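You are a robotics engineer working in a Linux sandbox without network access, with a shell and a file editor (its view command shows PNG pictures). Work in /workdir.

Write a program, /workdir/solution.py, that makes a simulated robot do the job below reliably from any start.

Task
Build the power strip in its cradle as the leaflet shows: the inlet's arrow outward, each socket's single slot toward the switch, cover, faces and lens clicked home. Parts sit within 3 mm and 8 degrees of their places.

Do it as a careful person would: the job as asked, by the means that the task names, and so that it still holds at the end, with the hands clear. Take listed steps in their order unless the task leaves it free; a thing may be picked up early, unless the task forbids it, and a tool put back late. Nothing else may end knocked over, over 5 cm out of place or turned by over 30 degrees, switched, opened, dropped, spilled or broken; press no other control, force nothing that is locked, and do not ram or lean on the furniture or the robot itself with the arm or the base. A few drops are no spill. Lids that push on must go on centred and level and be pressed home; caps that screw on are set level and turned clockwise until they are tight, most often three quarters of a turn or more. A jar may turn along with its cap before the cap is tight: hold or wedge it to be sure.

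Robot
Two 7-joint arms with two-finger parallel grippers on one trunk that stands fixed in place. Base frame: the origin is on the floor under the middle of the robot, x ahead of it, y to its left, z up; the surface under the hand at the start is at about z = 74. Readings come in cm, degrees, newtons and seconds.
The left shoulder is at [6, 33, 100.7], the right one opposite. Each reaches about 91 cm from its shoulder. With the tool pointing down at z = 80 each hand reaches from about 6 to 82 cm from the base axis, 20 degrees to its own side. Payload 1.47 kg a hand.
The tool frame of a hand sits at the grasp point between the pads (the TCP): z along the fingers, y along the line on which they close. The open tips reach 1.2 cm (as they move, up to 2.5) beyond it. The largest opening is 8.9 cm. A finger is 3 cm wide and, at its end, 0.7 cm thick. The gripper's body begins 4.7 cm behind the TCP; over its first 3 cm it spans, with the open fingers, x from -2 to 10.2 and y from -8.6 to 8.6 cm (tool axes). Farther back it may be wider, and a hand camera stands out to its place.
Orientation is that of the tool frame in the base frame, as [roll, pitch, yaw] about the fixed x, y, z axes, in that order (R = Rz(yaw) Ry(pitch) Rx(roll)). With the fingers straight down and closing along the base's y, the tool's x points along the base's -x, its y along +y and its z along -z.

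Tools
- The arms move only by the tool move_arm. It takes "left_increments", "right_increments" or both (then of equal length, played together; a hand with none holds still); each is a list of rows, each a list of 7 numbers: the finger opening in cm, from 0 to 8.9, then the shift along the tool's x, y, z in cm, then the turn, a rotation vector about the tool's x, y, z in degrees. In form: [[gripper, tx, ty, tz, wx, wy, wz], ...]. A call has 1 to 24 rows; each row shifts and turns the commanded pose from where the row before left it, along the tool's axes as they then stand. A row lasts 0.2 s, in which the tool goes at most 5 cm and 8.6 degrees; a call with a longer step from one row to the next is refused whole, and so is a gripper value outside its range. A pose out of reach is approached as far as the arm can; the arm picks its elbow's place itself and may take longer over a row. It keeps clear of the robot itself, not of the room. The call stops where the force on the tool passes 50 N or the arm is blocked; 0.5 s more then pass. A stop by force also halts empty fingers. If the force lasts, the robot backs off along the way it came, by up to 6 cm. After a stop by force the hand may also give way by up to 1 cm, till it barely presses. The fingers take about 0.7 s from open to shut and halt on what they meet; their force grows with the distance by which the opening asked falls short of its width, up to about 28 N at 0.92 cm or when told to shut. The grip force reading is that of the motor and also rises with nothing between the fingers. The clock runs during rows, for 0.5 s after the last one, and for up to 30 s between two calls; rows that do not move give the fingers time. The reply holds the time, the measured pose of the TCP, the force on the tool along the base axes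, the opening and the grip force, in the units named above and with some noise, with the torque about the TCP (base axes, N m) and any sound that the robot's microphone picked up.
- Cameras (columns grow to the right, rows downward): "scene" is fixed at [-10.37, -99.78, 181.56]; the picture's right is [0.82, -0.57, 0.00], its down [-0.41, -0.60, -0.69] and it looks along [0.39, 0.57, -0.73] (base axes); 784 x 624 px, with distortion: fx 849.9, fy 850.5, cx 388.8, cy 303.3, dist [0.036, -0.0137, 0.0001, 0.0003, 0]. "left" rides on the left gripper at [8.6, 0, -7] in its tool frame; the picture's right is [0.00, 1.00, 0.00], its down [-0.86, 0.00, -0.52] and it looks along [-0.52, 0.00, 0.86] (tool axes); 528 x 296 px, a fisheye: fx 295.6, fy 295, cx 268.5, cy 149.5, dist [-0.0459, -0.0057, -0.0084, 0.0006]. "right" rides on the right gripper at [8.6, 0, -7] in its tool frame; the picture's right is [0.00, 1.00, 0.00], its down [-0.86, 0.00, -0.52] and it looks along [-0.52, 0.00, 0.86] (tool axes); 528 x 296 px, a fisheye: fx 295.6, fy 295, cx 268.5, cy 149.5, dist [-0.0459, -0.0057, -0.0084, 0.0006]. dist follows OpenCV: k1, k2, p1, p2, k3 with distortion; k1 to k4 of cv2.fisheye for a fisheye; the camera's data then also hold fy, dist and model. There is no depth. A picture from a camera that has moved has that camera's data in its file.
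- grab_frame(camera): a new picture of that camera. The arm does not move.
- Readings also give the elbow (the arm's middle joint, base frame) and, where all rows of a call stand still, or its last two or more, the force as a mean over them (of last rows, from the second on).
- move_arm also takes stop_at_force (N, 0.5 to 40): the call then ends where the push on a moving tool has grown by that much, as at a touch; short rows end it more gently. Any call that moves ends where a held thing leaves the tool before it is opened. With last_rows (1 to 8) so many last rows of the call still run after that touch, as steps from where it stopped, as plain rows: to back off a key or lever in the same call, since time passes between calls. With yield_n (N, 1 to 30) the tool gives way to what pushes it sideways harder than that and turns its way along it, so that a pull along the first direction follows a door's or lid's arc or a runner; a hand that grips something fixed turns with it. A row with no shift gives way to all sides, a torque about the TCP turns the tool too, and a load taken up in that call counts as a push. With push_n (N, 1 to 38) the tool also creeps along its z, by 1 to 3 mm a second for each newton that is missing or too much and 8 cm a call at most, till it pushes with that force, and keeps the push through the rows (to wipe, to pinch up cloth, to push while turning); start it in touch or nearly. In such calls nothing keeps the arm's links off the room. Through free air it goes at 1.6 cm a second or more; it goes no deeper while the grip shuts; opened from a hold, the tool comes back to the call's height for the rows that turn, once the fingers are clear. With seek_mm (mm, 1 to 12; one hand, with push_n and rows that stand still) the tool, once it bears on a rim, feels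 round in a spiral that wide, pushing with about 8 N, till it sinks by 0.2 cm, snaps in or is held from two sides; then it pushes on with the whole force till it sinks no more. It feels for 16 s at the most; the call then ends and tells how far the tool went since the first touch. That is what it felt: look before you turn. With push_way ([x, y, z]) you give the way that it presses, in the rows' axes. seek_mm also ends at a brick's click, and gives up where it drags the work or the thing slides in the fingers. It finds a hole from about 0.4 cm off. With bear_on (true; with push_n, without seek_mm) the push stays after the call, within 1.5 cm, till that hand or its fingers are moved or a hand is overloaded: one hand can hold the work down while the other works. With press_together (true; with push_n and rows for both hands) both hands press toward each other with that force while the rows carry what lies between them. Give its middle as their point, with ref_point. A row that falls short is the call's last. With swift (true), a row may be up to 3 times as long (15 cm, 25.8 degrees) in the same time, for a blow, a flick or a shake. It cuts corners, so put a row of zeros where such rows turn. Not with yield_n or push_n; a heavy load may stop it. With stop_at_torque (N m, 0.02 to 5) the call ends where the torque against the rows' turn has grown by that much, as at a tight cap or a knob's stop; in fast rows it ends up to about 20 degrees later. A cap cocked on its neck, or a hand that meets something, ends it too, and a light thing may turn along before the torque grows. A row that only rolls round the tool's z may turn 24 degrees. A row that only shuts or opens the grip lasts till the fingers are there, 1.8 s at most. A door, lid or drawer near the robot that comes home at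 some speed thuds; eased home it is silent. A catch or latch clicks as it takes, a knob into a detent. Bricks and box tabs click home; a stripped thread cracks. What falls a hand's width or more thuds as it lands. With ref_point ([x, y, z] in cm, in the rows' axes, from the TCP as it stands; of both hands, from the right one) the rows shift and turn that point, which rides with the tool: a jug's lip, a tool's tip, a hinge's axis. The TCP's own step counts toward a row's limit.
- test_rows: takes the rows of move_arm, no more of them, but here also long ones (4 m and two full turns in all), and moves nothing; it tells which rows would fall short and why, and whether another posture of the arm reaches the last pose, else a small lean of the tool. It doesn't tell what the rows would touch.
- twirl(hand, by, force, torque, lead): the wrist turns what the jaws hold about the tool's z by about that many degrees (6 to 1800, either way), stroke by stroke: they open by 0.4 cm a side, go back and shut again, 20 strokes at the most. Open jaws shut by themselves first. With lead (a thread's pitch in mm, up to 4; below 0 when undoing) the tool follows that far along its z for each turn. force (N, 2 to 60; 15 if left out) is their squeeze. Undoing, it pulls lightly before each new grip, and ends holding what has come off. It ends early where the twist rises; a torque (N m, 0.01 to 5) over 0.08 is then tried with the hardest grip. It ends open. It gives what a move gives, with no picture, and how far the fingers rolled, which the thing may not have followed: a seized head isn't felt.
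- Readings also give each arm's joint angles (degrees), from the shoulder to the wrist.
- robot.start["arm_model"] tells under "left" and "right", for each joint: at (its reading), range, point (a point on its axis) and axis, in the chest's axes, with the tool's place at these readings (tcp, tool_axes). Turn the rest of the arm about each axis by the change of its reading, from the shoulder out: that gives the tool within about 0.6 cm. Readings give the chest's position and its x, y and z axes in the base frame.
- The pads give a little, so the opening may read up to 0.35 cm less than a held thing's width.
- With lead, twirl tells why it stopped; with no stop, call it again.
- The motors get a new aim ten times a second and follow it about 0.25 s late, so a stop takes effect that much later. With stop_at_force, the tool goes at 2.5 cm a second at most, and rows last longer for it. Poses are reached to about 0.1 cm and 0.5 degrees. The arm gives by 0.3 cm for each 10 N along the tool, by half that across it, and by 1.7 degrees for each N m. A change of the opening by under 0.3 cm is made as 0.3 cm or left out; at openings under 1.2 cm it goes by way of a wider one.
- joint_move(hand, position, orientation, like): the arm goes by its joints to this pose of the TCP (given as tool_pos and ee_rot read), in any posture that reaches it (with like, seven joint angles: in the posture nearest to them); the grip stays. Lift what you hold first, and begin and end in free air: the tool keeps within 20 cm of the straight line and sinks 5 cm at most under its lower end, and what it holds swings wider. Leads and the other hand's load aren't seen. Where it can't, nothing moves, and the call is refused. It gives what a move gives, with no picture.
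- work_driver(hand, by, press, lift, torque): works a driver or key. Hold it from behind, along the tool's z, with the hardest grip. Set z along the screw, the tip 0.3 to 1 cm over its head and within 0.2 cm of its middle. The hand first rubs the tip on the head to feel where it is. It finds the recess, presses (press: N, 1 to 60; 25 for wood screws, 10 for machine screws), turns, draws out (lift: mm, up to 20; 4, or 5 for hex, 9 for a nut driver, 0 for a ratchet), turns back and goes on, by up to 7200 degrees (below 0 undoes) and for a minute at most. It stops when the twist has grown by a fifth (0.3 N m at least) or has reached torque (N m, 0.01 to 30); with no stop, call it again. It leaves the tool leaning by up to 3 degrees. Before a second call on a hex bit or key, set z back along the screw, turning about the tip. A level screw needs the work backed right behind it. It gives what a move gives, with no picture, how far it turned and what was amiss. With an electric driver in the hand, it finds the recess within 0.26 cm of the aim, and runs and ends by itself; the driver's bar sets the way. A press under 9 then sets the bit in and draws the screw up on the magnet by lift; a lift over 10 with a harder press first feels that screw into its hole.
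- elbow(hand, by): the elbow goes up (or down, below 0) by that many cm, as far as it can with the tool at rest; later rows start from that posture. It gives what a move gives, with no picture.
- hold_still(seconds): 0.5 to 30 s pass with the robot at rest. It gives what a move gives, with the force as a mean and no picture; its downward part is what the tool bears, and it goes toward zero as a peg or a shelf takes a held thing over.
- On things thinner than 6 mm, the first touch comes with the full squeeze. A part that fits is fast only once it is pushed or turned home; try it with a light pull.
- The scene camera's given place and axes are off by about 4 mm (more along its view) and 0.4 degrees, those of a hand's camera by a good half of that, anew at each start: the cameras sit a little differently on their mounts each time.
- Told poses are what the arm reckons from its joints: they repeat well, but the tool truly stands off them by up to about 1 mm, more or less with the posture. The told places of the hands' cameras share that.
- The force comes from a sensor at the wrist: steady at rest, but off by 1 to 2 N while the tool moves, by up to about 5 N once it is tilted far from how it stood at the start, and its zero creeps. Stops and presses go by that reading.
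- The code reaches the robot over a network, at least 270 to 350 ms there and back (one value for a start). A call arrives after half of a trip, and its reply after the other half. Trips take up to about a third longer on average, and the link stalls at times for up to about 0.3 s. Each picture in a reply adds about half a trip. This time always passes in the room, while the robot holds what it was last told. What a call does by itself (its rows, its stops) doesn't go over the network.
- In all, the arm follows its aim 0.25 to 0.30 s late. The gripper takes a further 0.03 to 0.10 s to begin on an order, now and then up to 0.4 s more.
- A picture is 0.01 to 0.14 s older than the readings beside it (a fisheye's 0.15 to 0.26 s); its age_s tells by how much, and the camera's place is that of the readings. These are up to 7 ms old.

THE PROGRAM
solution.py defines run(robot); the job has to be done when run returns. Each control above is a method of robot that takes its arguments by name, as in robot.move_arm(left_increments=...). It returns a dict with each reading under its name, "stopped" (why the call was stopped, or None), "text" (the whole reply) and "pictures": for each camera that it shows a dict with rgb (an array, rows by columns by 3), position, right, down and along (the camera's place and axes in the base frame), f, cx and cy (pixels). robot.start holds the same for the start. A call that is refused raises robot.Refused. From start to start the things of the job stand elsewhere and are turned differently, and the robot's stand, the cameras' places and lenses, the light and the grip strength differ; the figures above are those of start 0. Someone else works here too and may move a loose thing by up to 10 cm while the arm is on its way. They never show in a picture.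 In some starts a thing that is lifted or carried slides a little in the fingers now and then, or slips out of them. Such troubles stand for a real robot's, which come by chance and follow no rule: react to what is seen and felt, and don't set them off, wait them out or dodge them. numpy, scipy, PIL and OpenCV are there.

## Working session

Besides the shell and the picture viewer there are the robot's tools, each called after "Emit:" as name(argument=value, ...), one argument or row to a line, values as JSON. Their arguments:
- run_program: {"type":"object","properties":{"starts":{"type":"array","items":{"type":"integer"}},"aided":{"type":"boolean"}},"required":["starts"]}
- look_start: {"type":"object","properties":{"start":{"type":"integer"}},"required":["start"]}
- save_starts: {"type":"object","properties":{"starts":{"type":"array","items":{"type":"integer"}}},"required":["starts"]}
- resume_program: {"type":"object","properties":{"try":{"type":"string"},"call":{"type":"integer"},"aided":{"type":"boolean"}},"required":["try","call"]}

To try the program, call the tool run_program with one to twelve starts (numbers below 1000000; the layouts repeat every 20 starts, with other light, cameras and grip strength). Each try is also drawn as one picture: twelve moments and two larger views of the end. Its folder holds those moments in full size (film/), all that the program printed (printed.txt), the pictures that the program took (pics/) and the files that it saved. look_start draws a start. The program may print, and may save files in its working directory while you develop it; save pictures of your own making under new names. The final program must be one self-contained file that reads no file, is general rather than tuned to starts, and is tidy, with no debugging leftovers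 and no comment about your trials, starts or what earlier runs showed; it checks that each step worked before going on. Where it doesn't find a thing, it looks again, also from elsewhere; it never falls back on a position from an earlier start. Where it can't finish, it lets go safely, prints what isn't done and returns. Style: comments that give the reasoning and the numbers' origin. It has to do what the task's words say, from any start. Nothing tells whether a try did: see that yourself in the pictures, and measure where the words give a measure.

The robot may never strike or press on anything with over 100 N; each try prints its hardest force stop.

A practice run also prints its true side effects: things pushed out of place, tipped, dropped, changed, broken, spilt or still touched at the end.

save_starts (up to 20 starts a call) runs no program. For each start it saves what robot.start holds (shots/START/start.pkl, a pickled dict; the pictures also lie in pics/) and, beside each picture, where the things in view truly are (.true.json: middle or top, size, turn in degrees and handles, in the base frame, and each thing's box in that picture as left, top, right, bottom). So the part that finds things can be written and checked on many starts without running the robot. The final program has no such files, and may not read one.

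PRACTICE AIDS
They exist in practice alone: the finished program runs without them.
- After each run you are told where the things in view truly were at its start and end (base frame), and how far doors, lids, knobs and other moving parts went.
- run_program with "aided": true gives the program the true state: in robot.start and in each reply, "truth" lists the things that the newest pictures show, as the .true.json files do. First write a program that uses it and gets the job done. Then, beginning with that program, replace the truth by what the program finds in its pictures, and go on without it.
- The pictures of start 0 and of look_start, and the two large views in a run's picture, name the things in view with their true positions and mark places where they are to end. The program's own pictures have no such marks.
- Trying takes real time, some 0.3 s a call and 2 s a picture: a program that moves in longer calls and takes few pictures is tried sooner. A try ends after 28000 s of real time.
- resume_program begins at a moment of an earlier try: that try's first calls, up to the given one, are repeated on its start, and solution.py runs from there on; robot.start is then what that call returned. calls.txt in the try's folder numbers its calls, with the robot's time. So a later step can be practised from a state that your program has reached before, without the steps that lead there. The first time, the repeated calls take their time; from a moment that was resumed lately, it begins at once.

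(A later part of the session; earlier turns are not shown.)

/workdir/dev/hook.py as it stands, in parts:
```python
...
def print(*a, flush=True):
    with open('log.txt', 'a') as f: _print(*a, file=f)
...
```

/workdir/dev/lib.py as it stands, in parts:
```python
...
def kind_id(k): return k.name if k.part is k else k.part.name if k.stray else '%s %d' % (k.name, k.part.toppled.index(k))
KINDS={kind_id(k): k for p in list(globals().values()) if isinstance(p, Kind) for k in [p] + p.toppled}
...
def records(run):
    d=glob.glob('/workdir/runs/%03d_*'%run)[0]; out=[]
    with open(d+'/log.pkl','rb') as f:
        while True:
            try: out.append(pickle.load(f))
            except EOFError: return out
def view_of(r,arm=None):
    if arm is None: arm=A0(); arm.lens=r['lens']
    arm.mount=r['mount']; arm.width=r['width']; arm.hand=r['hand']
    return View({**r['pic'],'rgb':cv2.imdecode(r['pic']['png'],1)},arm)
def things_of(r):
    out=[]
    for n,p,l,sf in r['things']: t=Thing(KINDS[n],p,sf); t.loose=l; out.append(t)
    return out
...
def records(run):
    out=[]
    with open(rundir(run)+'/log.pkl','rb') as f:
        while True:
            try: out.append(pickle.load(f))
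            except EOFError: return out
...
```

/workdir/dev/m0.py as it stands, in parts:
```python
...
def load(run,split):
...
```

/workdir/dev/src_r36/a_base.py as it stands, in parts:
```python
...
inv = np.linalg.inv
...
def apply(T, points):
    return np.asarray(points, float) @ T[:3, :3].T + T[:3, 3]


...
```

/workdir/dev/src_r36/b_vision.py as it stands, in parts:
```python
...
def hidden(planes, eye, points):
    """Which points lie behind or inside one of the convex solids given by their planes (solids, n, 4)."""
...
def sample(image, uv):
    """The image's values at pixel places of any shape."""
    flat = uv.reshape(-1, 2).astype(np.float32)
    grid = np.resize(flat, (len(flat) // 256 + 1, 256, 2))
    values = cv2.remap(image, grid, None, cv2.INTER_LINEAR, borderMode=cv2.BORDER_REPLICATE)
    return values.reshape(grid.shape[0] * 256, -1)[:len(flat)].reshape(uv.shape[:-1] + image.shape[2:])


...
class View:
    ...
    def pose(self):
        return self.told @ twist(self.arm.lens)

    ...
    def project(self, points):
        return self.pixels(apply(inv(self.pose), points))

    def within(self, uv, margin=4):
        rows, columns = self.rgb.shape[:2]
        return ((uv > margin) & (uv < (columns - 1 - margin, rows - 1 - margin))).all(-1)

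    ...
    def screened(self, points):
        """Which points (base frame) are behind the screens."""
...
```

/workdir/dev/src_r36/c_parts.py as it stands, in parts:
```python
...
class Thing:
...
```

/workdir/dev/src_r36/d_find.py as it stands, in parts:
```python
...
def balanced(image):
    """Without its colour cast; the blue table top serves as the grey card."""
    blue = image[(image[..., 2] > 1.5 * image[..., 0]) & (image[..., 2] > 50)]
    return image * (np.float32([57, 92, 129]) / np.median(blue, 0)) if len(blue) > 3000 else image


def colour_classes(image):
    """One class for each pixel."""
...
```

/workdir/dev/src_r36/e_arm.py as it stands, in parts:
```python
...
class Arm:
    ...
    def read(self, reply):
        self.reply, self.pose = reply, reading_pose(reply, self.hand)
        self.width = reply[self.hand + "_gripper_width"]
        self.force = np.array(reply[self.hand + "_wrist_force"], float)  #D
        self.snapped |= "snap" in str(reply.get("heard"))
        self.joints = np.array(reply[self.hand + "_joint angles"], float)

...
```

View /tmp/a.png

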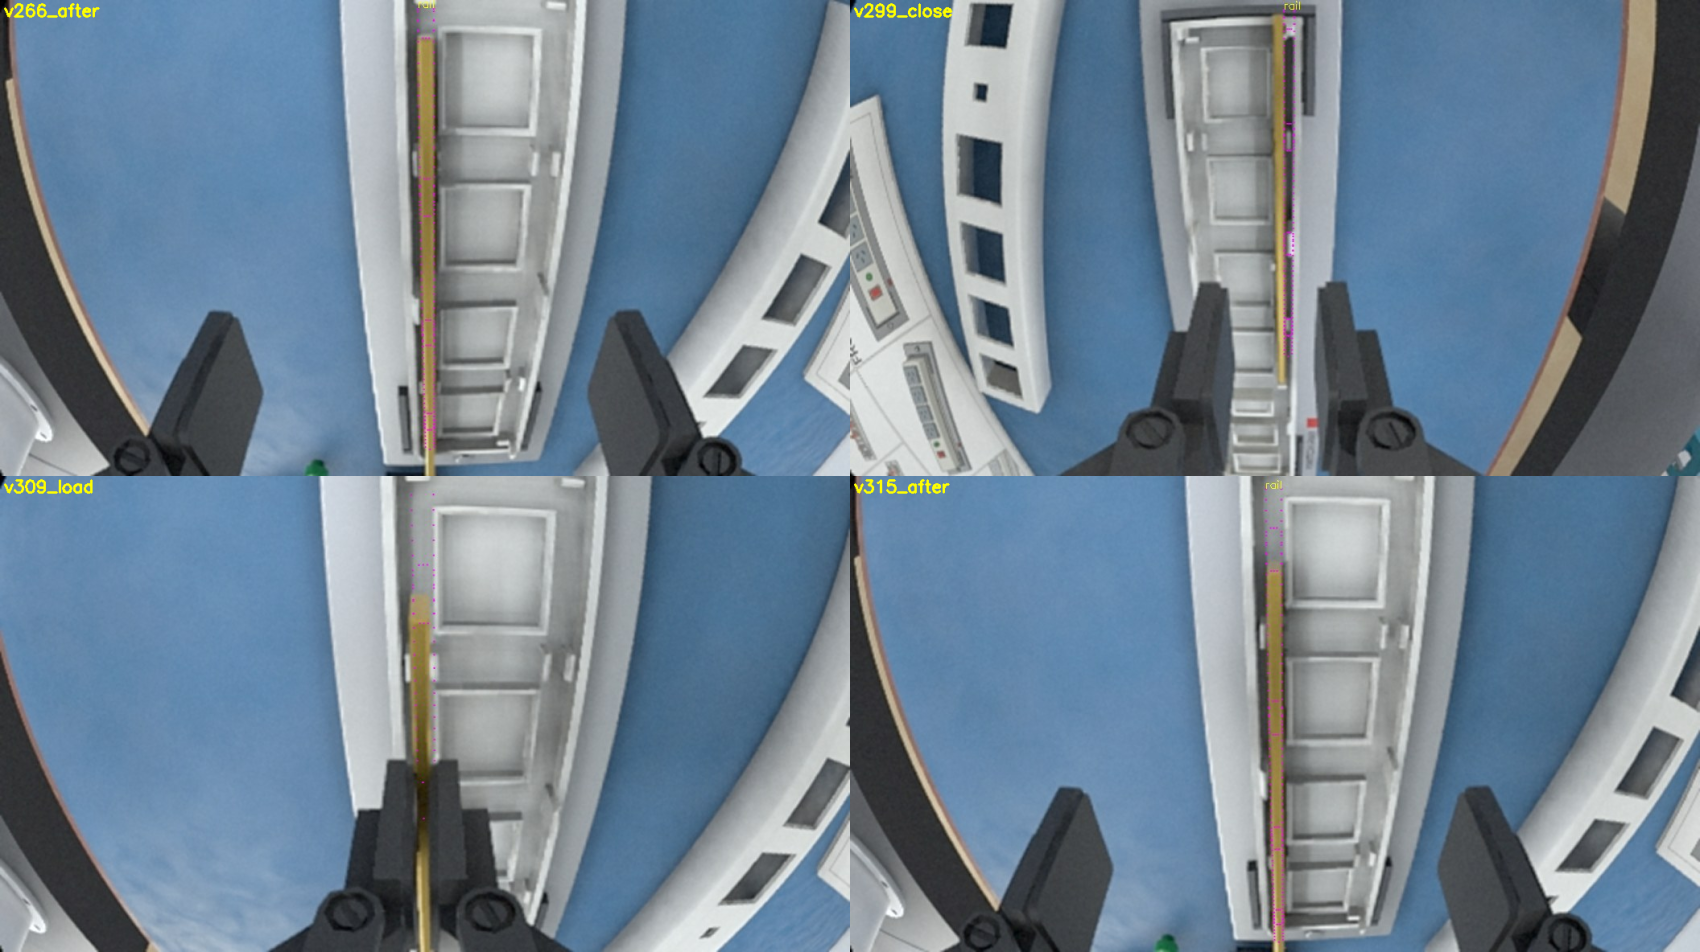

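```bash
cd /workdir && cat dev/lib.py && sed -n 1,129p src/b_vision.py && ls runs | tr '\n' ' ' | cut -c1-3000; du -sh runs
```

```text
import pickle,json,sys,glob,time
for f in sorted(glob.glob('/workdir/src/*.py')): exec(compile(open(f).read(),f,'exec'))
np.set_printoptions(precision=2,suppress=True,linewidth=200)
NAMES={'lower shell':SHELL,'strip cover':COVER,'contact rail':RAIL,'mains inlet':INLET,'rocker switch':SWITCH,'sleeved resistor':RESISTOR,'contact block':BLOCK,'safety shutter':SHUTTER,'socket face':FACE}
class FakeArm:
    def __init__(s,st,h):
        s.lens=np.zeros(6); s.width=8.9; p=st['pictures'][h]
        T=shift(*st[h+'_tool_pos']); T[:3,:3]=Rotation.from_euler('xyz',st[h+'_ee_rot'],degrees=True).as_matrix()
        C=shift(*p['position']); C[:3,:3]=Rotation.from_matrix(np.array([p['right'],p['down'],p['along']]).T).as_matrix()
        s.mount=inv(T)@C
def draw(v,things,scale=2,gam=.8,label=True):
    im=cv2.resize((255*(v.rgb/255.)**gam).astype(np.uint8),None,fx=scale,fy=scale,interpolation=cv2.INTER_CUBIC)
    for t in things:
        idx,_,uv,n=seen_edges(v,t.kind.shape,inv(v.pose)@t.pose)
        for u in uv: cv2.circle(im,tuple(int(round(a*16)) for a in (u+.5)*scale-.5),8,(255,0,255),-1,cv2.LINE_AA,4)
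        if label and len(uv): cv2.putText(im,t.kind.name.split()[-1][:5],tuple(int(a) for a in uv.min(0)*scale),0,.45,(255,255,0),1)
    return im
def sheet(ims,cols,fn='/tmp/a.png'):
    ims=list(ims)+[ims[0]*0]*(-len(ims)%cols)
    cv2.imwrite(fn,np.vstack([np.hstack(ims[i:i+cols]) for i in range(0,len(ims),cols)])[...,::-1])
PAL=np.zeros((65,3),np.uint8); PAL[[1,2,4,8,16,32,64]]=[(40,80,160),(220,220,220),(60,60,60),(255,0,0),(230,180,0),(0,220,0),(160,0,160)]
def dbg(*a): print(*[round(float(x), 2) if isinstance(x, (float, np.floating)) else x for x in a])
def dbg_view(*a,**k): pass
def dbg_terms(*a): pass
def dbg_things(*a): pass
def dbg_state(*a): pass
def kind_id(k): return k.name if k.part is k else k.part.name if k.stray else '%s %d' % (k.name, k.part.toppled.index(k))
KINDS={kind_id(k): k for p in list(globals().values()) if isinstance(p, Kind) for k in [p] + p.toppled}
class A0: pass
def records(run):
    d=glob.glob('/workdir/runs/%03d_*'%run)[0]; out=[]
    with open(d+'/log.pkl','rb') as f:
        while True:
            try: out.append(pickle.load(f))
            except EOFError: return out
def view_of(r,arm=None):
    if arm is None: arm=A0(); arm.lens=r['lens']
    arm.mount=r['mount']; arm.width=r['width']; arm.hand=r['hand']
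    return View({**r['pic'],'rgb':cv2.imdecode(r['pic']['png'],1)},arm)
def things_of(r):
    out=[]
    for n,p,l,sf in r['things']: t=Thing(KINDS[n],p,sf); t.loose=l; out.append(t)
    return out
class _U(pickle.Unpickler):
    def persistent_load(s,i):
        if i in ('robot','refused'): return None
        if i[:4]=='cls:': return globals()[i[4:]]
        return KINDS[i[5:]]
def rundir(run): return glob.glob('/workdir/runs/%03d_*'%run if isinstance(run,int) else '/workdir/runs/%03d_start%d'%run)[0]
def state(run,k=0):
    fs=sorted(glob.glob(rundir(run)+'/state*.pkl')); j=Job.__new__(Job); j.__dict__.update(_U(open(fs[k],'rb')).load()); j.bench.upset=None; j.trims={}; j.tried=[]; [setattr(t,'might_be',None) for t in j.bench.things]; return j
def records(run):
    out=[]
    with open(rundir(run)+'/log.pkl','rb') as f:
        while True:
            try: out.append(pickle.load(f))
            except EOFError: return out
def dbg_find(*a): pass
def rs(s): return tuple(map(int,s.split(':'))) if ':' in s else int(s)
def dbg_tries(*a): pass


# --------------------------------------------------------------------------------------------------
# Seeing: the edges of a known shape are fitted to the edges in the pictures
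# --------------------------------------------------------------------------------------------------

def box(sx, sy, z0, z1, x=0.0, y=0.0, bevel=(0, 0, 0, 0), bevel_height=0.0):
    """The corners of a box; bevel draws its top in on the -x, +x, -y and +y side."""
    xs, ys = (x - sx / 2, x + sx / 2), (y - sy / 2, y + sy / 2)
    top = itertools.product((xs[0] + bevel[0], xs[1] - bevel[1]), (ys[0] + bevel[2], ys[1] - bevel[3]), (z1,))
    return np.array(list(itertools.product(xs, ys, (z0, z1 - bevel_height))) + list(top))


def drum(radius, z0, z1, sides=20):
    a = np.arange(sides) * 2 * np.pi / sides
    return np.array([(radius * np.cos(t), radius * np.sin(t), z) for t in a for z in (z0, z1)])


def hidden(planes, eye, points):
    """Which points lie behind or inside one of the convex solids given by their planes (solids, n, 4)."""
    at_points = planes[..., :3] @ points.T.astype(np.float32) + planes[..., 3:]
    rate = (planes[..., :3] @ eye.astype(np.float32) + planes[..., 3])[..., None] - at_points
    cross = -at_points / np.where(np.abs(rate) < 1e-6, 1e-6, rate)
    enter = np.where(rate <= -1e-6, cross, 0).max(1)
    leave = np.where(rate > -1e-6, cross, 1).min(1)
    return (enter < leave).any(0)


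class Shape:
    """Convex solids, and points along their edges and round the polygons printed on the first one."""

    def __init__(self, solids, prints=(), step=0.15, plain=(), rounding=0.0):
        """Solids numbered in plain only hide things; rounding is the radius of the first solid's edges."""
        self.solids, self.prints, self.settings = solids, prints, (step, plain, rounding)
        corners = np.vstack(solids)
        self.low, self.high = corners.min(0), corners.max(0)
        hulls = [ConvexHull(s) for s in solids]
        faces = [np.unique(h.equations.round(5), axis=0) for h in hulls]
        most = max(map(len, faces))
        planes = np.array([np.vstack([f] + [f[:1]] * (most - len(f))) for f in faces], np.float32)
        self.planes = planes + np.float32([0, 0, 0, 0.012])  # drawn in, so that no edge hides itself
        self.bounds = np.float32([np.c_[np.vstack([np.eye(3), -np.eye(3)]), np.r_[-self.high, self.low]]])
        edges = []
        for p in prints:
            out = faces[0][np.argmax(faces[0] @ np.append(p.mean(0), 1)), :3]
            edges += [(a, b, out, out, -1) for a, b in zip(p, np.roll(p, 1, 0))]
        for k, h in enumerate(hulls):
            for i, j in zip(np.repeat(np.arange(len(h.simplices)), 3), h.neighbors.ravel()):
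                n1, n2 = h.equations[i, :3], h.equations[j, :3]
                if i < j and n1 @ n2 < 0.9999 and k not in plain:
                    edges.append((*h.points[np.intersect1d(h.simplices[i], h.simplices[j])], n1, n2, k))
        rows = []
        for a, b, n1, n2, k in edges:
            length = norm(b - a)
            margin = min(0.08, length / 2)  # corners are blurred
            n = max(int((length - 2 * margin) / step) + 1, 3 * (k < 0))
            for t in margin + (np.arange(n) + 0.5) / n * (length - 2 * margin):
                rows.append(np.r_[a + (b - a) * t / length, (b - a) / length, n1, n2, k])
        rows = np.array(rows).reshape(-1, 13)
        # Where an edge runs in or along another solid there is no line to be seen.
        inside = (planes[..., :3] @ rows[:, :3].T + planes[..., 3:]).max(1) < 0.01
        rows = rows[(inside.sum(0) <= 1) | (rows[:, 12] < 0)]
        self.points, self.tangents, self.side1, self.side2 = np.split(rows[:, :12], 4, axis=1)
        self.rounding = rounding * (rows[:, 12:13] == 0)
        # The facets of a round thing show only at its outline.
        self.smooth = ((self.side1 * self.side2).sum(1) > 0.9) & (rows[:, 12] >= 0)

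    def placed(self, T):
        return Shape([apply(T, s) for s in self.solids], [apply(T, p) for p in self.prints], *self.settings)

    def visible(self, eye):
        """The edge points seen from eye (in the shape's own frame): their numbers and where they show."""
        sight = eye - self.points
        front1, front2 = (sight * self.side1).sum(1) > 0, (sight * self.side2).sum(1) > 0
        index = np.flatnonzero(np.where(self.smooth, front1 != front2, front1 | front2))
        index = index[~hidden(self.planes, eye, self.points[index])]
        # A rounded edge shows where the sight line grazes it, or else half way round.
        corner = (self.side1 + self.side2)[index]
        graze = np.cross(self.tangents[index], sight[index])
        graze *= np.sign((graze * corner).sum(1, keepdims=True))
        out = np.where((front1 != front2)[index, None], graze, corner)
        out /= norm(out, axis=1, keepdims=True) + 1e-9
        return index, self.points[index] + self.rounding[index] * (out - corner)

    def distances(self, points, enough=2.0):
        """How far outside the points (in the shape's own frame) lie, up to enough."""
        near = ((points > self.low - enough) & (points < self.high + enough)).all(1)
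        away = np.full(len(points), enough)
        away[near] = (self.planes[..., :3] @ points[near].T.astype(np.float32) + self.planes[..., 3:]).max(1).min(0)
        return np.minimum(away, enough)


def gap(a, pose_a, b, pose_b):
    """The room between two shapes, up to 2 cm; below zero where they cut into each other."""
    T = inv(pose_a) @ pose_b
    return min(a.distances(apply(T, b.points)).min(), b.distances(apply(inv(T), a.points)).min())


def sample(image, uv):
    """The image's values at pixel places of any shape."""
    flat = uv.reshape(-1, 2).astype(np.float32)
    grid = np.resize(flat, (len(flat) // 256 + 1, 256, 2))
    values = cv2.remap(image, grid, None, cv2.INTER_LINEAR, borderMode=cv2.BORDER_REPLICATE)
    return values.reshape(grid.shape[0] * 256, -1)[:len(flat)].reshape(uv.shape[:-1] + image.shape[2:])


UNLIKELY = 0.008  # the support that a fit must gain to stray by one standard deviation


def clearness(contrast):
    """From 0 for the grain of a picture (2 grey levels a pixel) to 1 for any plain edge."""
    return np.clip((contrast - 2.0) / 10.0, 0, 1)


def told_pose(picture):
    T = shift(*picture["position"])
    T[:3, :3] = Rotation.from_matrix(np.array([picture["right"], picture["down"], picture["along"]]).T).as_matrix()
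    return T


class View:
    """One picture. arm.lens is the error of the camera's told place, which calibrating finds."""

    def __init__(self, picture, arm):
        self.arm, self.data = arm, picture
        self.rgb = np.asarray(picture["rgb"])[..., :3]
        self.image = cv2.GaussianBlur(self.rgb.astype(np.float32), (0, 0), 0.6)
        self.told = told_pose(picture)
        self.tool = self.told @ inv(arm.mount)
002_start0 003_start0 004_start0 005_start0 006_start0 007_start0 008_start0 009_start0 010_start0 011_start0 012_start0 013_start0 014_start0 015_start0 016_start1 016_start2 016_start3 017_start1 017_start2 017_start3 017_start4 017_start5 017_start6 018_start7 018_start8 018_start9 019_start10 019_start11 019_start12 019_start13 019_start14 019_start15 019_start16 019_start7 019_start8 019_start9 020_start17 020_start18 020_start19 021_start17 021_start18 021_start19 021_start20 021_start21 021_start22 021_start23 021_start24 021_start25 021_start26 021_start28 021_start29 022_start27 022_start30 022_start31 022_start32 022_start33 022_start34 022_start35 022_start36 022_start37 022_start38 022_start39 022_start45 023_start0 023_start1 023_start10 023_start11 023_start2 023_start3 023_start4 023_start5 023_start6 023_start7 023_start8 023_start9 024_start0 024_start1 024_start10 024_start11 024_start2 024_start3 024_start4 024_start5 024_start6 024_start7 024_start8 024_start9 025_start12 025_start13 025_start14 025_start15 025_start16 025_start17 025_start18 025_start19 025_start24 025_start27 026_start1 026_start14 026_start22 026_start27 026_start3 026_start5 026_start7 026_start9 027_start22 028_start22 029_start1 029_start14 029_start22 029_start25 029_start26 029_start5 029_start7 029_start9 030_start9 031_start40 031_start41 031_start42 031_start43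 031_start44 031_start46 031_start47 031_start48 031_start49 031_start50 031_start51 031_start52 032_start0 032_start1 032_start10 032_start11 032_start2 032_start3 032_start4 032_start5 032_start6 032_start7 032_start8 032_start9 033_start5 034_start8 035_start8 036_start10 036_start11 036_start12 036_start13 036_start14 036_start15 036_start16 036_start17 036_start18 036_start19 036_start8 036_start9 
4.4G	runs
```

```bash
cd /workdir && sed -n 120,200p dev/hook.py; cat dev/w3.py; cat dev/ed.py
```

```text
            else:
                things = sorted(job.bench.loose(part), key=lambda t: -norm(t.middle[:2] - MIDDLE)); _lay(job, things[0], n % 4 * 90 * (part is not LENS)); _stock(job, part)
                t = [t for t in job.bench.loose(part) if t.kind is not part]
                if t and (n % 3 == 2 or part in (FACE, LENS) and n % 2) and part is not SWITCH: _lay(job, t[0], 180); _stock(job, part)
                for _ in range(8):
                    if all(t.kind is part for t in job.bench.loose(part)): break
                    p = job.plan(part, []); dbg('PLAN', kind_id(p.thing.kind), p.action, p.arm.hand, p.thing.middle); t = job.look_closely(p); p = t and job.pick_plan(t, Ending(*p[:6]))
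                    if p:
                        job.pick(p); job.set_down(p.arm, p.goal)
                        if p.action == 'set down': job.bench.things.append(Thing(t.kind, p.goal))
                    _stock(job, part)
        except Exception:
            print('DEV', traceback.format_exc())
            if job.working.load: job.put_aside(job.working)
    DEV['expect'] = None
    if DEV_NOFIT and job.done > 2: return
    return _fit(job, part, place)
DEV_NOFIT = False
Job.fit_part = _fit2

# ---- simulated slips: open the fingers late in the carry
DEV_DROP = None   # function (seed, step) -> rows before the end, or None
DEV_RECORD = False
_play = Arm.play
_insert = Job.insert
def _insert2(job, plan):
    seed = DEV.setdefault('seed', int(abs(job.strip[0, 3]) * 1000 + abs(job.strip[1, 3]) * 1000))
    DEV['drop'] = None
    if DEV_DROP and DEV.get('dropped') != job.done:
        DEV['drop'] = DEV_DROP(np.random.default_rng([seed, job.done]), job.done, seed); DEV['dropped'] = job.done; DEV['goal'] = plan.goal
    return _insert(job, plan)
Job.insert = _insert2
def _play2(arm, poses, **options):
    k = DEV.get('drop')
    if k is None or k < 0 or not arm.load or options or norm((poses[-1] @ arm.load[1] - DEV['goal'])[:2, 3]) > .5: return _play(arm, poses, **options)
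    DEV['drop'] = None
    if len(poses) > 24: _play(arm, poses[:-12]); poses = poses[-12:]
    steps = [untwist(inv(a) @ b) for a, b in zip([arm.aim] + poses, poses)]
    wide = arm.width + 1.0
    rows = [[float(v) for v in (arm.opening if i < len(steps) - 1 - k else wide, *s)] for i, s in enumerate(steps)]
    arm.read(arm.robot.move_arm(**{arm.hand + '_increments': rows})); arm.aim = arm.pose; arm.opening = wide
    (thing, held), arm.load = arm.load, None
    dbg('DROPPED', thing.kind.name, k, (arm.pose @ held)[:3, 3]); DEV['lost'] = thing.kind.part, (arm.pose @ held)[:3, 3]
    raise Slip(thing.kind, (arm.pose @ held)[:3, 3])
Arm.play = _play2
_seat = Job.seat
def _seat2(job, arm, T):
    if DEV.get('drop') is not None and DEV['drop'] < 0:
        DEV['drop'] = None
        (thing, held), arm.load = arm.load, None
        arm.grip(arm.width + 1.0)
        dbg('DROPPED', thing.kind.name, -1, (arm.pose @ held)[:3, 3]); DEV['lost'] = thing.kind.part, (arm.pose @ held)[:3, 3]
        raise Slip(thing.kind, (arm.pose @ held)[:3, 3])
    return _seat(job, arm, T)
Job.seat = _seat2
_look_at = Hands.look_at
class _Lost(BaseException): pass
_search = Hands.search
def _search2(job, kind, near):
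    DEV['looks'] = 0
    try: return _search(job, kind, near)
    finally: DEV['looks'] = None
def _look_at2(job, point, distance, yaws, leans):
    if DEV_RECORD and DEV.get('looks') is not None and distance >= 30:
        DEV['looks'] += 1
        if DEV['looks'] > 3 and DEV.get('lost'):
            kind, where = DEV['lost']; p = np.array([where[0], where[1], job.bench.level + 2]); dbg_state(job)
            for d, yaw, leans in [(26 + 10 * kind.long, 180, (DOWN, 15)), (26 + 10 * kind.long, 90, (DOWN, 15))] + [(20 + 10 * kind.long, y, (5, 20)) for y in (45, 135, 225, 315)]:
                v = _look_at(job, p, d, [yaw], leans)
                if v: _keep('stray', v, job.bench.things, kind=kind.name, where=where); _draw(v, [], 'stray')
            dbg('LOST', kind.name, where, [(u['name'], u['centre'], u['yaw'], u['tilt']) for u in DEV.get('truth') or [] if u.get('tilt', 0) > 3])
            raise _Lost()
    return _look_at(job, point, distance, yaws, leans)
Hands.search = _search2; Hands.look_at = _look_at2
_run2 = run
def run(robot):
    try: _run2(robot)
    except _Lost: _print('LOST', DEV['job'].done, DEV['lost'][0].name, [l.split('DROPPED ')[1][:16] for l in open('log.txt') if 'DROPPED' in l])
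exec(open('/workdir/dev/lib.py').read())
import re, os, multiprocessing as mp, warnings
warnings.simplefilter('ignore'); exec(os.environ.get('X',''))
MSG=[]
def dbg(*a): MSG.append(a)
CASES=[c for f in sorted(glob.glob('/workdir/dev/cases/*.pkl')) if re.search(sys.argv[1],f) for c in pickle.load(open(f,'rb'))]
_ff=fit_freely; ALL=[]
def fit_freely(*a): r=_ff(*a); ALL.append(r); return r
def desc(t,c): T=t.pose@t.kind.lie; return 'err %s yaw %.0f tilt %.0f'%((t.middle-c['truth'][0]).round(1) if c['truth'] else t.middle,np.degrees(np.arctan2(T[1,0],T[0,0])),np.degrees(np.arccos(T[2,2])))
def one(i):
    c=CASES[i]; t0=time.process_time(); part=KINDS[c['part']]; things=things_of(c); ALL.clear()
    V=[view_of(r) for r in c['views']]; t=find_stray(part,V,c['centre'],things); m=MSG[-1][1]
    A=sorted(ALL,key=lambda f:-f[1]); o=[f for f in A if norm(f[0].middle-A[0][0].middle)>.7 or abs(f[0].pose[:3,2]@A[0][0].pose[:3,2]-1)>.2 or part.turns==1 and f[0].pose[:3,0]@A[0][0].pose[:3,0]<0]
    if os.environ.get('DRAW'): sheet([draw(v,[t or A[0][0]],1.5) for v in V],2)
    return '%s %s %s | %s %s sc %.0f own %.2f | next %s %.0fs'%(c['id'],c['part'],c['truth'] and c['truth'][1:],t and kind_id(t.kind)[-7:],desc(t or A[0][0],c),A[0][1],m[3][0] if m else -1,o and '%.0f %s'%(o[0][1],desc(o[0][0],c)),time.process_time()-t0)
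if __name__=='__main__':
    cv2.setNumThreads(1)
    with mp.Pool(2) as p:
        for m in p.imap(one,range(len(CASES))): print(m,flush=True)
def sub(f,a,b):
    f='/workdir/'+(f if '/' in f else 'src/'+f); s=open(f).read(); assert s.count(a)==1,(f,a,s.count(a)); open(f,'w').write(s.replace(a,b))
def span(f,a,b,new):
    f='/workdir/'+(f if '/' in f else 'src/'+f); s=open(f).read(); i=s.index(a); j=s.index(b,i) if b else len(s); open(f,'w').write(s[:i]+new+s[j:])
```

```bash
cd /workdir && cat > dev/x1.py <<'E'
exec(open('/workdir/dev/lib.py').read())
out=[]
for d in sorted(glob.glob('/workdir/runs/036_*')+glob.glob('/workdir/runs/032_*')+glob.glob('/workdir/runs/022_*')+glob.glob('/workdir/runs/021_*')):
    run=(int(d.split('/')[-1][:3]),int(d.split('start')[-1]))
    try: R=records(run)
    except Exception as e: print(run,type(e).__name__); continue
    for r in R:
        r['run']=run
        if r['tag'] in('close','bottom','after') and r['things'] and 'rail' in r['things'][0][0]: out.append(r)
        elif r['tag']=='load' and r.get('load') and 'rail' in r['load'][0]: out.append(r)
print(len(out))
for i in range(0,len(out),100): pickle.dump(out[i:i+100],open('/workdir/dev/rail%d.pkl'%(i//100),'wb'))
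E
python3 dev/x1.py | tail; ls -la dev/rail*.pkl
cat > dev/x2.py <<'E'
exec(open('/workdir/dev/lib.py').read())
R=[r for f in sorted(glob.glob('/workdir/dev/rail*.pkl')) for r in pickle.load(open(f,'rb'))]
def thing_of(r,v): return Thing(KINDS[r['load'][0]],v.tool@r['load'][1]) if r['tag']=='load' else things_of(r)[0]
def prof(v,t):
    x=np.arange(-13,13.01,.4); line=np.c_[x,0*x,0*x+t.kind.size[2]]; eye=apply(inv(t.pose),v.pose[:3,3]); P=apply(t.pose,line); uv=v.project(P)
    seen=v.within(uv)&~v.screened(P); L=colour_classes(v.image); cov=hidden(t.kind.shape.planes,eye,2*line-eye)
    s=''
    for u,a,c in zip(uv,seen,cov):
        ch=' ' if not a else {1:'t',2:'l',4:'d',8:'r',16:'a',32:'g'}[L[int(round(u[1])),int(round(u[0]))]]
        s+=ch.upper() if c else ch
    return s
if __name__=='__main__':
  for i,r in enumerate(R):
    v=view_of(r); t=thing_of(r,v); s=prof(v,t); bad=sum(c in 'TLa' for c in s)
    if bad>2: print(i,r['run'],r['call'],r['tag'][:3],kind_id(t.kind)[-1],'|'+s+'|')
E
python3 dev/x2.py > /tmp/o.txt; wc -l /tmp/o.txt; head -70 /tmp/o.txt
```

```text
(22, 34) FileNotFoundError
(22, 35) FileNotFoundError
(22, 36) FileNotFoundError
(22, 37) FileNotFoundError
(22, 38) FileNotFoundError
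(22, 39) FileNotFoundError
(22, 45) FileNotFoundError
(32, 0) FileNotFoundError
(32, 9) FileNotFoundError
334
-rw-r--r-- 1 agent agent 23144163 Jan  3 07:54 dev/rail0.pkl
-rw-r--r-- 1 agent agent 23061466 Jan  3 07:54 dev/rail1.pkl
-rw-r--r-- 1 agent agent 23171726 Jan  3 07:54 dev/rail2.pkl
-rw-r--r-- 1 agent agent  8321232 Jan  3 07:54 dev/rail3.pkl
106 /tmp/o.txt
2 (32, 1) 100 aft l |llllllllLLLLLLLLLLLLLLLLLLLLLLLLLLLLLLLLLLLLLLD                   |
9 (32, 1) 133 aft l |   llllLLLLLLLLLLLLLLLLLLLLLLLLLLLLLLLLLLLLLLLLLLLLLLLLLLLltttttt |
10 (32, 10) 91 clo l |        AAAAAAAAAAAAAAAAAAAAAAAALLLLLLLLLAAAAAAAAAAAAAAAAAtttttttt|
14 (32, 10) 108 clo l |       tAAAAAAAAAAAAAAAAAAAAAAAALLLLLLLAAAAAAAAAAAAAAAAAAAlttttttt|
34 (32, 4) 82 clo l |        AAAAAAAAAAAAAAAAAAAAAAALLLLLLAAAAAAAAAAAAAAAAAAAAAtttttttt|
35 (32, 4) 84 bot l |      ttAAAAAAAAAAAAAAAAAAAAAAAAAAALLLLLLLLLL                     |
38 (32, 4) 98 clo l |        AAAAAAAAAAAAAAAAAAAAAAALLLLLLAAAAAAAAAAAAAAAAAAAAAlttttttt|
39 (32, 4) 100 bot l |      ttAAAAAAAAAAAAAAAAAAAAAAAAALLLLLLLLLLLL                     |
42 (32, 5) 93 clo l |        AAAAAAAAAAAAAAAAAAAAALLLLLLLLAAAAAAAAAAAAAAAAAAAAAtttttttd|
44 (32, 5) 101 aft l |    dddDDDDDDDLLLDLLLLLLLDDDLLLLLLLLLDDLLLDDDDDDDDDDLLLLTTtt      |
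45 (32, 5) 104 clo l |        DDDLDDDLLDDDLLDLDDDDLLLLLLLLLDDLLLLLLLDDDDDDDLLLLLtttttttt|
46 (32, 5) 106 bot l |       dDDDDDDDLLDDDDDDDDDDDLLLDDDDDDDLLD                         |
48 (32, 5) 115 loa l |        LLLLLLLLLLLLLLLDD                                         |
49 (32, 5) 119 loa l |        LLLLLLLLLLLLLLLDD                                         |
50 (32, 5) 123 loa l |        LLLLLLLLLLLLLLLDD                                         |
51 (32, 5) 127 loa l |        LLLLLLLLLLLLLLLDD                                         |
52 (32, 5) 131 loa l |        LLLLLLLLLLLLLLLDD                                         |
53 (32, 5) 135 loa l |        LLLLLLLLLLLLLLLDD                                         |
54 (32, 5) 139 loa l |        LLLLLLLLLLLLLLLDD                                         |
55 (32, 5) 145 aft l |    lllLLLLLLLLLLLLLLLLLLLLLLLLLLLLLLLLLLLLLLLLLLLLDD             |
56 (32, 5) 149 clo l |    ttttAAAAAAAAAAAAAAAAAAAAAAAAAAAAAAALLLAAAAAAAAAAAAAAAAtttttttt|
63 (32, 5) 182 clo l |llllllllLLLLLLLLLLLLLLLLLLLLLLLLLLLLLLLLLLL                       |
66 (32, 6) 89 aft l |llllddllLLDDLLLLLLLDDLLDDDDDDDAAAAAAAAAAAAAAAAAA                  |
75 (36, 10) 361 clo l |        AAAAAAAAAAAAAAAAAAAAAAAALLLLLLLLAAAAAAAAAAAAAAAAAAlttttttt|
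77 (36, 10) 369 aft l |       lLLLLLLLLLLLLLLLLLLLLLLLLLLLLLLAAAAAAAAAAAAAAAALLLLlllttttt|
81 (36, 10) 416 bot 0 |tttttttDAAAAAAAAAAAAAAAAAAAALLL                                   |
82 (36, 10) 425 bot l |       tAADDDDDDDDAAAAAAAAAAAAAAAAAALLLLLLL                       |
85 (36, 10) 443 clo l |        AAAAAAAAAAAAAAAAAAAAAAAAALLLLLLLAAAAAAAAAAAAAAAAAAtttttttt|
87 (36, 10) 452 aft l |    lllLLLLLLLLLLLLLLLLLLLLLLLLLLLLLLLLLLLLLLLLLLDDLLLLLLTttttt   |
90 (36, 10) 485 bot l |      ttTTTTTTTTTTTTTLLLALLLLLLALAAAAAAAAA                        |
93 (36, 10) 530 bot l |        AAADDDDDDDDAAAAAAAAAAAAAAAAAAALLLLLL                      |
100 (36, 11) 144 aft l |llllllllLLLLLLLLLLLLLLLLLLLLLLLLLLLLLLLLLLLLLLD                   |
101 (36, 11) 187 clo 1 |                AAAAAAAAAAAAARRRRAAAAAAAAAAAAAAAAAAAAAAAAAaaaaaaaa|
102 (36, 11) 189 bot 1 |    aaAAAAAAAAAAAAAAAAAAAAAAAAAAAAAALAAAAAALLLLLLLLLLLLLLLllllll  |
109 (36, 11) 251 aft l |llllllllLLLLLLLLLLLLLLLLLDLLLLDDDDAAAAAAAAAAAAAL                  |
114 (36, 11) 293 bot l |       tAAADDDDDDDDAAAAAAAAAAAAAAAAALLLLLL                        |
117 (36, 12) 124 clo l |        AAAAAAAAAAAAAAAAAAAAAAAAAAAALLLLLLLLLLLAAAAAAAAAAAtttttttt|
119 (36, 12) 132 aft l |     lllLLLLLLDDDDDDDDDDDDDDDDDDDLLLLAAAAAAAAAAAAAADDLLLLTttttttt |
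124 (36, 12) 179 clo l |         AAAAAAAAAAAAAAAAAAAAAAAAALLLLLLLLLLAAAAAAAAAAAAAAtttttttt|
126 (36, 12) 187 aft l |         LLLLLLLLLLLLLLLLLLLLLLLLLLLLLLLLLLLLLLLLLLLLLLLLLlllllltt|
134 (36, 13) 149 bot l |       tAAAAAAAAAAAAAAAAAAAAAAAAAAALLLLLLL                        |
135 (36, 13) 155 aft l |   llllLLLLLLDLLLLLDDDDDAAAAAAAAAAAAAAAADDDDDDDDLDLLLLDDDDdd      |
147 (36, 13) 266 aft l |             LDAAAAAAAAAAAAAAAAAAAAAAAAAAAAAAAAAAAAAAAAAAAaaaaa   |
148 (36, 13) 299 clo l |             DLLDDDDDDDDDDLLDDDDDDDADDLLLDDDDDDDDDDLLDDDDDddddddll|
149 (36, 13) 302 bot l |        LLLLDLLLDDDDDDDDDDDDDDDDDDDDDLLLLDDD                      |
150 (36, 13) 309 loa l |        LLLLLAAAAAAAAAAAAAAAA                                     |
151 (36, 13) 315 aft l |         LLLLLLAAAAAAAAAAAAAAAAAAAAAAAAAAAAAAAAAAAAAAAAAAAa       |
153 (36, 13) 326 bot l |        AAAAAAAAAAAAAAAAAAAAAAAAAAALLLLLLL                        |
154 (36, 13) 332 aft l |    lllLLLLLLLLLLLLLLLLLLLLLLLLLLLLLLLLLLAAAAAAAAAALLLLLLTttttt   |
155 (36, 13) 356 clo l |tttttttlADAAAAAAAAALLAAAAALALLAALAALLLAAALALLLAAAAAAAAAAAL        |
156 (36, 13) 358 bot l |             ALLAALDAALLLLLLLLLALLLLALALALALLLLLLLLAAAAAALd       |
164 (36, 14) 136 aft l |     lllLLLLLLLDDLLLLLLLLLLLLLLLLLLLLLLLLLLLLLLLDDDLDLLLLTtttttt  |
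167 (36, 14) 169 bot l |        AADDDDDDDDDAAAAAAAAAAAAAAAAALLLLLL                        |
174 (36, 14) 203 aft l |              LLLLLLLLLLLLLLLLLLLLLLLLLLLLLLLLLLLLLLLLLLLAaaaaaaaa|
177 (36, 14) 239 bot l |        AAADDDDDDDDAAAAAAAAAAAAAAAALLLLLLL                        |
182 (36, 15) 177 aft l |        LLLLLLLLLLLLLLLLLLLLLLLLLLLLLLLLLLLLLLLLLLLLDDLDLLlltttttt|
189 (36, 15) 230 aft l |ddddllllLLLLLLLLLLLLLLLLLLLLLLLLLLLLLLLLLLLLLLLLLDAAA             |
190 (36, 15) 258 clo 0 |       lAAAAAAAAAAAAAAAAAAAAAAAAAAAAAAAAAAAAAAAAAAAAAAAAAAldlllaaa|
193 (36, 15) 274 bot 0 |tttttttTTTTTTTTTTTTTTTTTTTTTTTTTT                                 |
196 (36, 15) 312 bot l |      llAAADDDDDDDDAAAAAAAAAAAAAALLLLLLLLL                        |
200 (36, 16) 129 bot l |      ttAAAAAAAAAAAAAAAAAAAAAAAAAAAAALLLLLL                       |
201 (36, 16) 135 aft l |  dddddDDDDDDLLDDDDDDDDDDDLLLDDDAAAAAAAAAAALLLLLLLLLLLLTTTttt     |
202 (36, 16) 160 clo l |     lllAAAAAAAAAAAAAAAAAAAAAAAAAAAAAAAALAAAAAAAAAALAAAAALllllllll|
203 (36, 16) 162 bot l |     lllAAAAAAAAAAAAAAAAAAAAAAAAAALAAAAALLL                       |
205 (36, 16) 201 bot 0 |                                    LLLLAAAAAAAAAAAAAAAAAAGttttttt|
209 (36, 16) 227 clo l |        AAAAAAAAAAAAAAAAAAALLLLLLLLLLLLLAAAAAAAAAAAAAAAAAAtttttttt|
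210 (36, 16) 229 bot l |      ttAAAAAAAAAAAAAAAAAAAAAAAAAALLLLLLLLL                       |
211 (36, 16) 235 aft l |       lLLLLLLLLLLLLDLLLLLLLLLLLLLLLLLLLLLLLLLLLLLLLLLLLLLlllltttt|
216 (36, 16) 353 clo l |            AAAAAAAAAAAAAAAAAAAAAAAAAAAAAAAAAAAAAAAAAAAAAAaaaatttt|
217 (36, 16) 380 clo l |               AAAAAAAAAAAAAAAAAAAAAAAAAAAAAAAAAAAAAAAAAAAaaaaaaat|
```

```bash
cd /workdir && cat > dev/x3.py <<'E'
__name__='x'; exec(open('/workdir/dev/x2.py').read())
def prof2(v,t):
    x=np.arange(-13,13.01,.4); line=np.c_[x,0*x,0*x+t.kind.size[2]]; P=apply(t.pose,line); uv=v.project(P)
    seen=v.within(uv)&~v.screened(P); c=sample(balanced(v.image),uv); q=c[:,0]/c[:,2]
    return ''.join(' ' if not a else '-' if k<1 else '#' if k>=1.5 else str(int((k-1)*20)) for a,k in zip(seen,q))
for i in map(int,sys.argv[1:]):
    r=R[i]; v=view_of(r); t=thing_of(r,v); s=prof2(v,t); print('%3d'%i,r['run'],r['call'],r['tag'][:3],'\t|'+s[:8]+'['+s[8:58]+']'+s[58:]+'|')
E
python3 dev/x3.py 2 9 10 35 39 42 44 45 48 81 82 90 93 117 124 134 147 148 150 151 155 156 193 196 205 209 210 216 217; tail -36 /tmp/o.txt | cut -c1-100
```

```text
  2 (32, 1) 100 aft 	|00000000[0000000-0000000000000000000000000000000           ]        |
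  9 (32, 1) 133 aft 	|   -----[--------------------------------------------------]------- |
 10 (32, 10) 91 clo 	|        [#######################98654446679################]--------|
 35 (32, 4) 84 bot 	|      --[##########################97542210---             ]        |
 39 (32, 4) 100 bot 	|      --[#########################8642100-----             ]        |
 42 (32, 5) 93 clo 	|        [#####################631-0247#####################]--------|
 44 (32, 5) 101 aft 	|    -000[0----------0-----000-----0---00--0-00--001--0-----]--      |
 45 (32, 5) 104 clo 	|        [-0---------------0------------0-----------000-----]--------|
 48 (32, 5) 115 loa 	|        [-----------------                                 ]        |
 81 (36, 10) 416 bot 	|--------[###################9755                           ]        |
 82 (36, 10) 425 bot 	|       -[##2------09#################8765421               ]        |
 90 (36, 10) 485 bot 	|      --[-------------112#82320-37#########                ]        |
 93 (36, 10) 530 bot 	|        [###--------##################9554421              ]        |
117 (36, 12) 124 clo 	|        [###########################865543223458###########]--------|
124 (36, 12) 179 clo 	|        [ ########################963114332359#############]--------|
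134 (36, 13) 149 bot 	|       -[###########################7654320                ]        |
147 (36, 13) 266 aft 	|        [     --###########################################]#####   |
148 (36, 13) 299 clo 	|        [     -11111121022211122023584311111122233552255554]44444210|
150 (36, 13) 309 loa 	|        [-----################                             ]        |
151 (36, 13) 315 aft 	|        [ -----6###########################################]#       |
155 (36, 13) 356 clo 	|--------[023344455689###98888####7899##9#878988##99####9876]        |
156 (36, 13) 358 bot 	|        [     -0111112555556655677667889999887677688#####86]-       |
193 (36, 15) 274 bot 	|--------[-------------------------                         ]        |
196 (36, 15) 312 bot 	|      01[###000--000#############9753222110                ]        |
205 (36, 16) 201 bot 	|        [                            56789#################]--------|
209 (36, 16) 227 clo 	|        [##################988764443346679################9]--------|
210 (36, 16) 229 bot 	|      --[##########################7543210--               ]        |
216 (36, 16) 353 clo 	|        [    ##############################################]###5----|
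217 (36, 16) 380 clo 	|        [       ###########################################]######--|
220 (36, 16) 449 clo l |ttttttttTTTTAAAAAAAAAAAAAAAAAAAAAAAAAAAAAAAAAAAAAAA               |
221 (36, 16) 474 clo l |ttttttttTTTTAAAAAAAAAAAAAAAAAAAAAAAAAAAAAAAAAAAAAAA               |
222 (36, 16) 498 clo l |ttttttttTTTLAAAAAAAAAAAAAAAAAAAAAAAAAAAAAAAAAAAAAAA               |
223 (36, 16) 520 clo l |ttttttttTTTTAAAAAAAAAAAAAAAAAAAAAAAAAAAAAAAAAAAAAAA               |
225 (36, 16) 570 clo l |ttttttttTTTTAAAAAAAAAAAAAAAAAAAAAAAAAAAAAAAAAAAAAA                |
228 (36, 16) 645 clo l |                AAAAAAAAAAAAAAAAAAAAAAAAAAAAAAAAAAAAAADTTTtttttttt|
229 (36, 16) 670 clo l |               AAAAAAAAAAAAAAAAAAAAAAAAAAAAAAAAAAAAAAATTTTtttttttt|
230 (36, 16) 695 clo l |                AAAAAAAAAAAAAAAAAAAAAAAAAAAAAAAAAAAAAATTTTtttttttt|
231 (36, 16) 720 clo l |                AAAAAAAAAAAAAAAAAAAAAAAAAAAAAAAAAAAAAATTTTtttttttt|
232 (36, 16) 746 clo l |ttttttttTTTTAAAAAAAAAAAAAAAAAAAAAAAAAAAAAAAAAAAAAAAAAAAAAAaaaa    |
241 (36, 16) 965 clo l |           TAAAAAAAAAAAAAAAAAAAAAAAAAAAAAAAAAAAAAAAAAAAAAAaaaatttt|
242 (36, 16) 989 clo l |          TTAAAAAAAAAAAAAAAAAAAAAAAAAAAAAAAAAAAAAAAAAAAAAAaaaatttt|
246 (36, 17) 344 aft l |    lllLLLLLLLLLLLLLLLLLLLLLLLLLLLLLLLLLLLLLLLLLLLLLLLLLLLdttdddaa|
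247 (36, 17) 362 clo 0 |llldlllaAAAAAAAAAAAAAAAAAAAAAAAAAAAAAAAAAAAAALLLLLLLLLLLLLlttttttt|
248 (36, 17) 364 bot 0 |lddllllAAAAAAAAAAAAALLLLLLLLLLLLL                                 |
249 (36, 17) 373 bot l |       lAAADDDDDDDDDAAAAAAAAAAAAAAAAAAALLLL                       |
256 (36, 17) 407 aft l |   llllLLLLLLDDLLLDAAAAAAAAAAAAAAAAAAAAAAAAAAAAAAAAAAAAAAAaaaaaa  |
263 (36, 18) 152 clo l |       tAAAAAAAAAAAAAAAAAAAAAAAAAAAAAAAAAAAAAAAAAAAAAAAAAAaaaaaaaa|
269 (36, 18) 177 aft l |llllllllLLLLLLLLLLLLLLLLLLLLLLLLLLAAAAAAAAAAAALL                  |
270 (36, 18) 328 clo 0 |lllllddlAAADDDLLAAAAAAAAAAAAAAAAAAAAAAAAAAAAAAAAAAAAAAAAAAaa      |
272 (36, 18) 369 clo 0 |                                     AAAAAAAAAAAAAAAAAAAAAaaalllll|
273 (36, 18) 373 bot 0 |                           AAAAAAAAAAAAAAAAAAAAAAAAAALLLLLllttttt |
276 (36, 18) 395 bot l |       tTTTTTTTTTTTTDDAAAAAAAAAAALLLLLLLLLL                       |
279 (36, 18) 437 bot l |       aAAADDDDDDDDAAAAAAAAAAAAAAAAAALLLLLL                       |
284 (36, 8) 158 aft l |      llLLLLLLLLDLLLLLLLLLLLLLLLLLLLLLLLLLLLLLLLLLLDDLLLLLlttttt  |
304 (36, 8) 287 aft l |        LLLLLLLLLLLLLLLLLLLLLLLLLLLLLLLLLLLLLLLLLLLLLLLLLLlllldddd|
305 (36, 8) 306 clo 0 |           AAAAAAAAAAAAAAAAAAAAAAAAAAAAAAAAAAAAAAAAAAAAAAAalaaaaaa|
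312 (36, 9) 111 clo l |         AAAAAAAAAAAAAAAAAAAAAAALLLLLLLLAAAAAAAAAAAAAAAAAAtttttttt|
313 (36, 9) 113 bot l |        AAAAAAAAAAAAAAAAAAAAAAAAAAALLLLLLLL                       |
314 (36, 9) 119 aft l |     lllLLLLLLLLLLLLLLLLLLLLLLLLLLLLLLDDLLLLLLLLLDDLDLLLLTtttda   |
319 (36, 9) 188 bot l |        AADDDDDDDDDAAAAAAAAAAAAALLLLLLLLLLLL                      |
323 (36, 9) 208 bot l |        AAAAAAAAAAAAAAAAAAAAAAAAAAALLLLLLLL                       |
324 (36, 9) 214 aft l |         LLLLLLLLLLLLLLLLLLLLLLLLLLLLLLLLLLAAAAAAAALLLLLLLlllltttt|
325 (36, 9) 242 clo l |tttttttlAAAALDAAAAADDAAAAALLLAAAAALLALLALAALLAAALLAAAALLA         |
326 (36, 9) 244 bot l |            LALLAALAALDAALAALALLALLLALALLALLLLLLLLLLLAALLDl       |
331 (36, 9) 314 bot l |       tAAADDDDDDDDAAAAAAAAAAAAALLLLLLLLLLLL                      |
```

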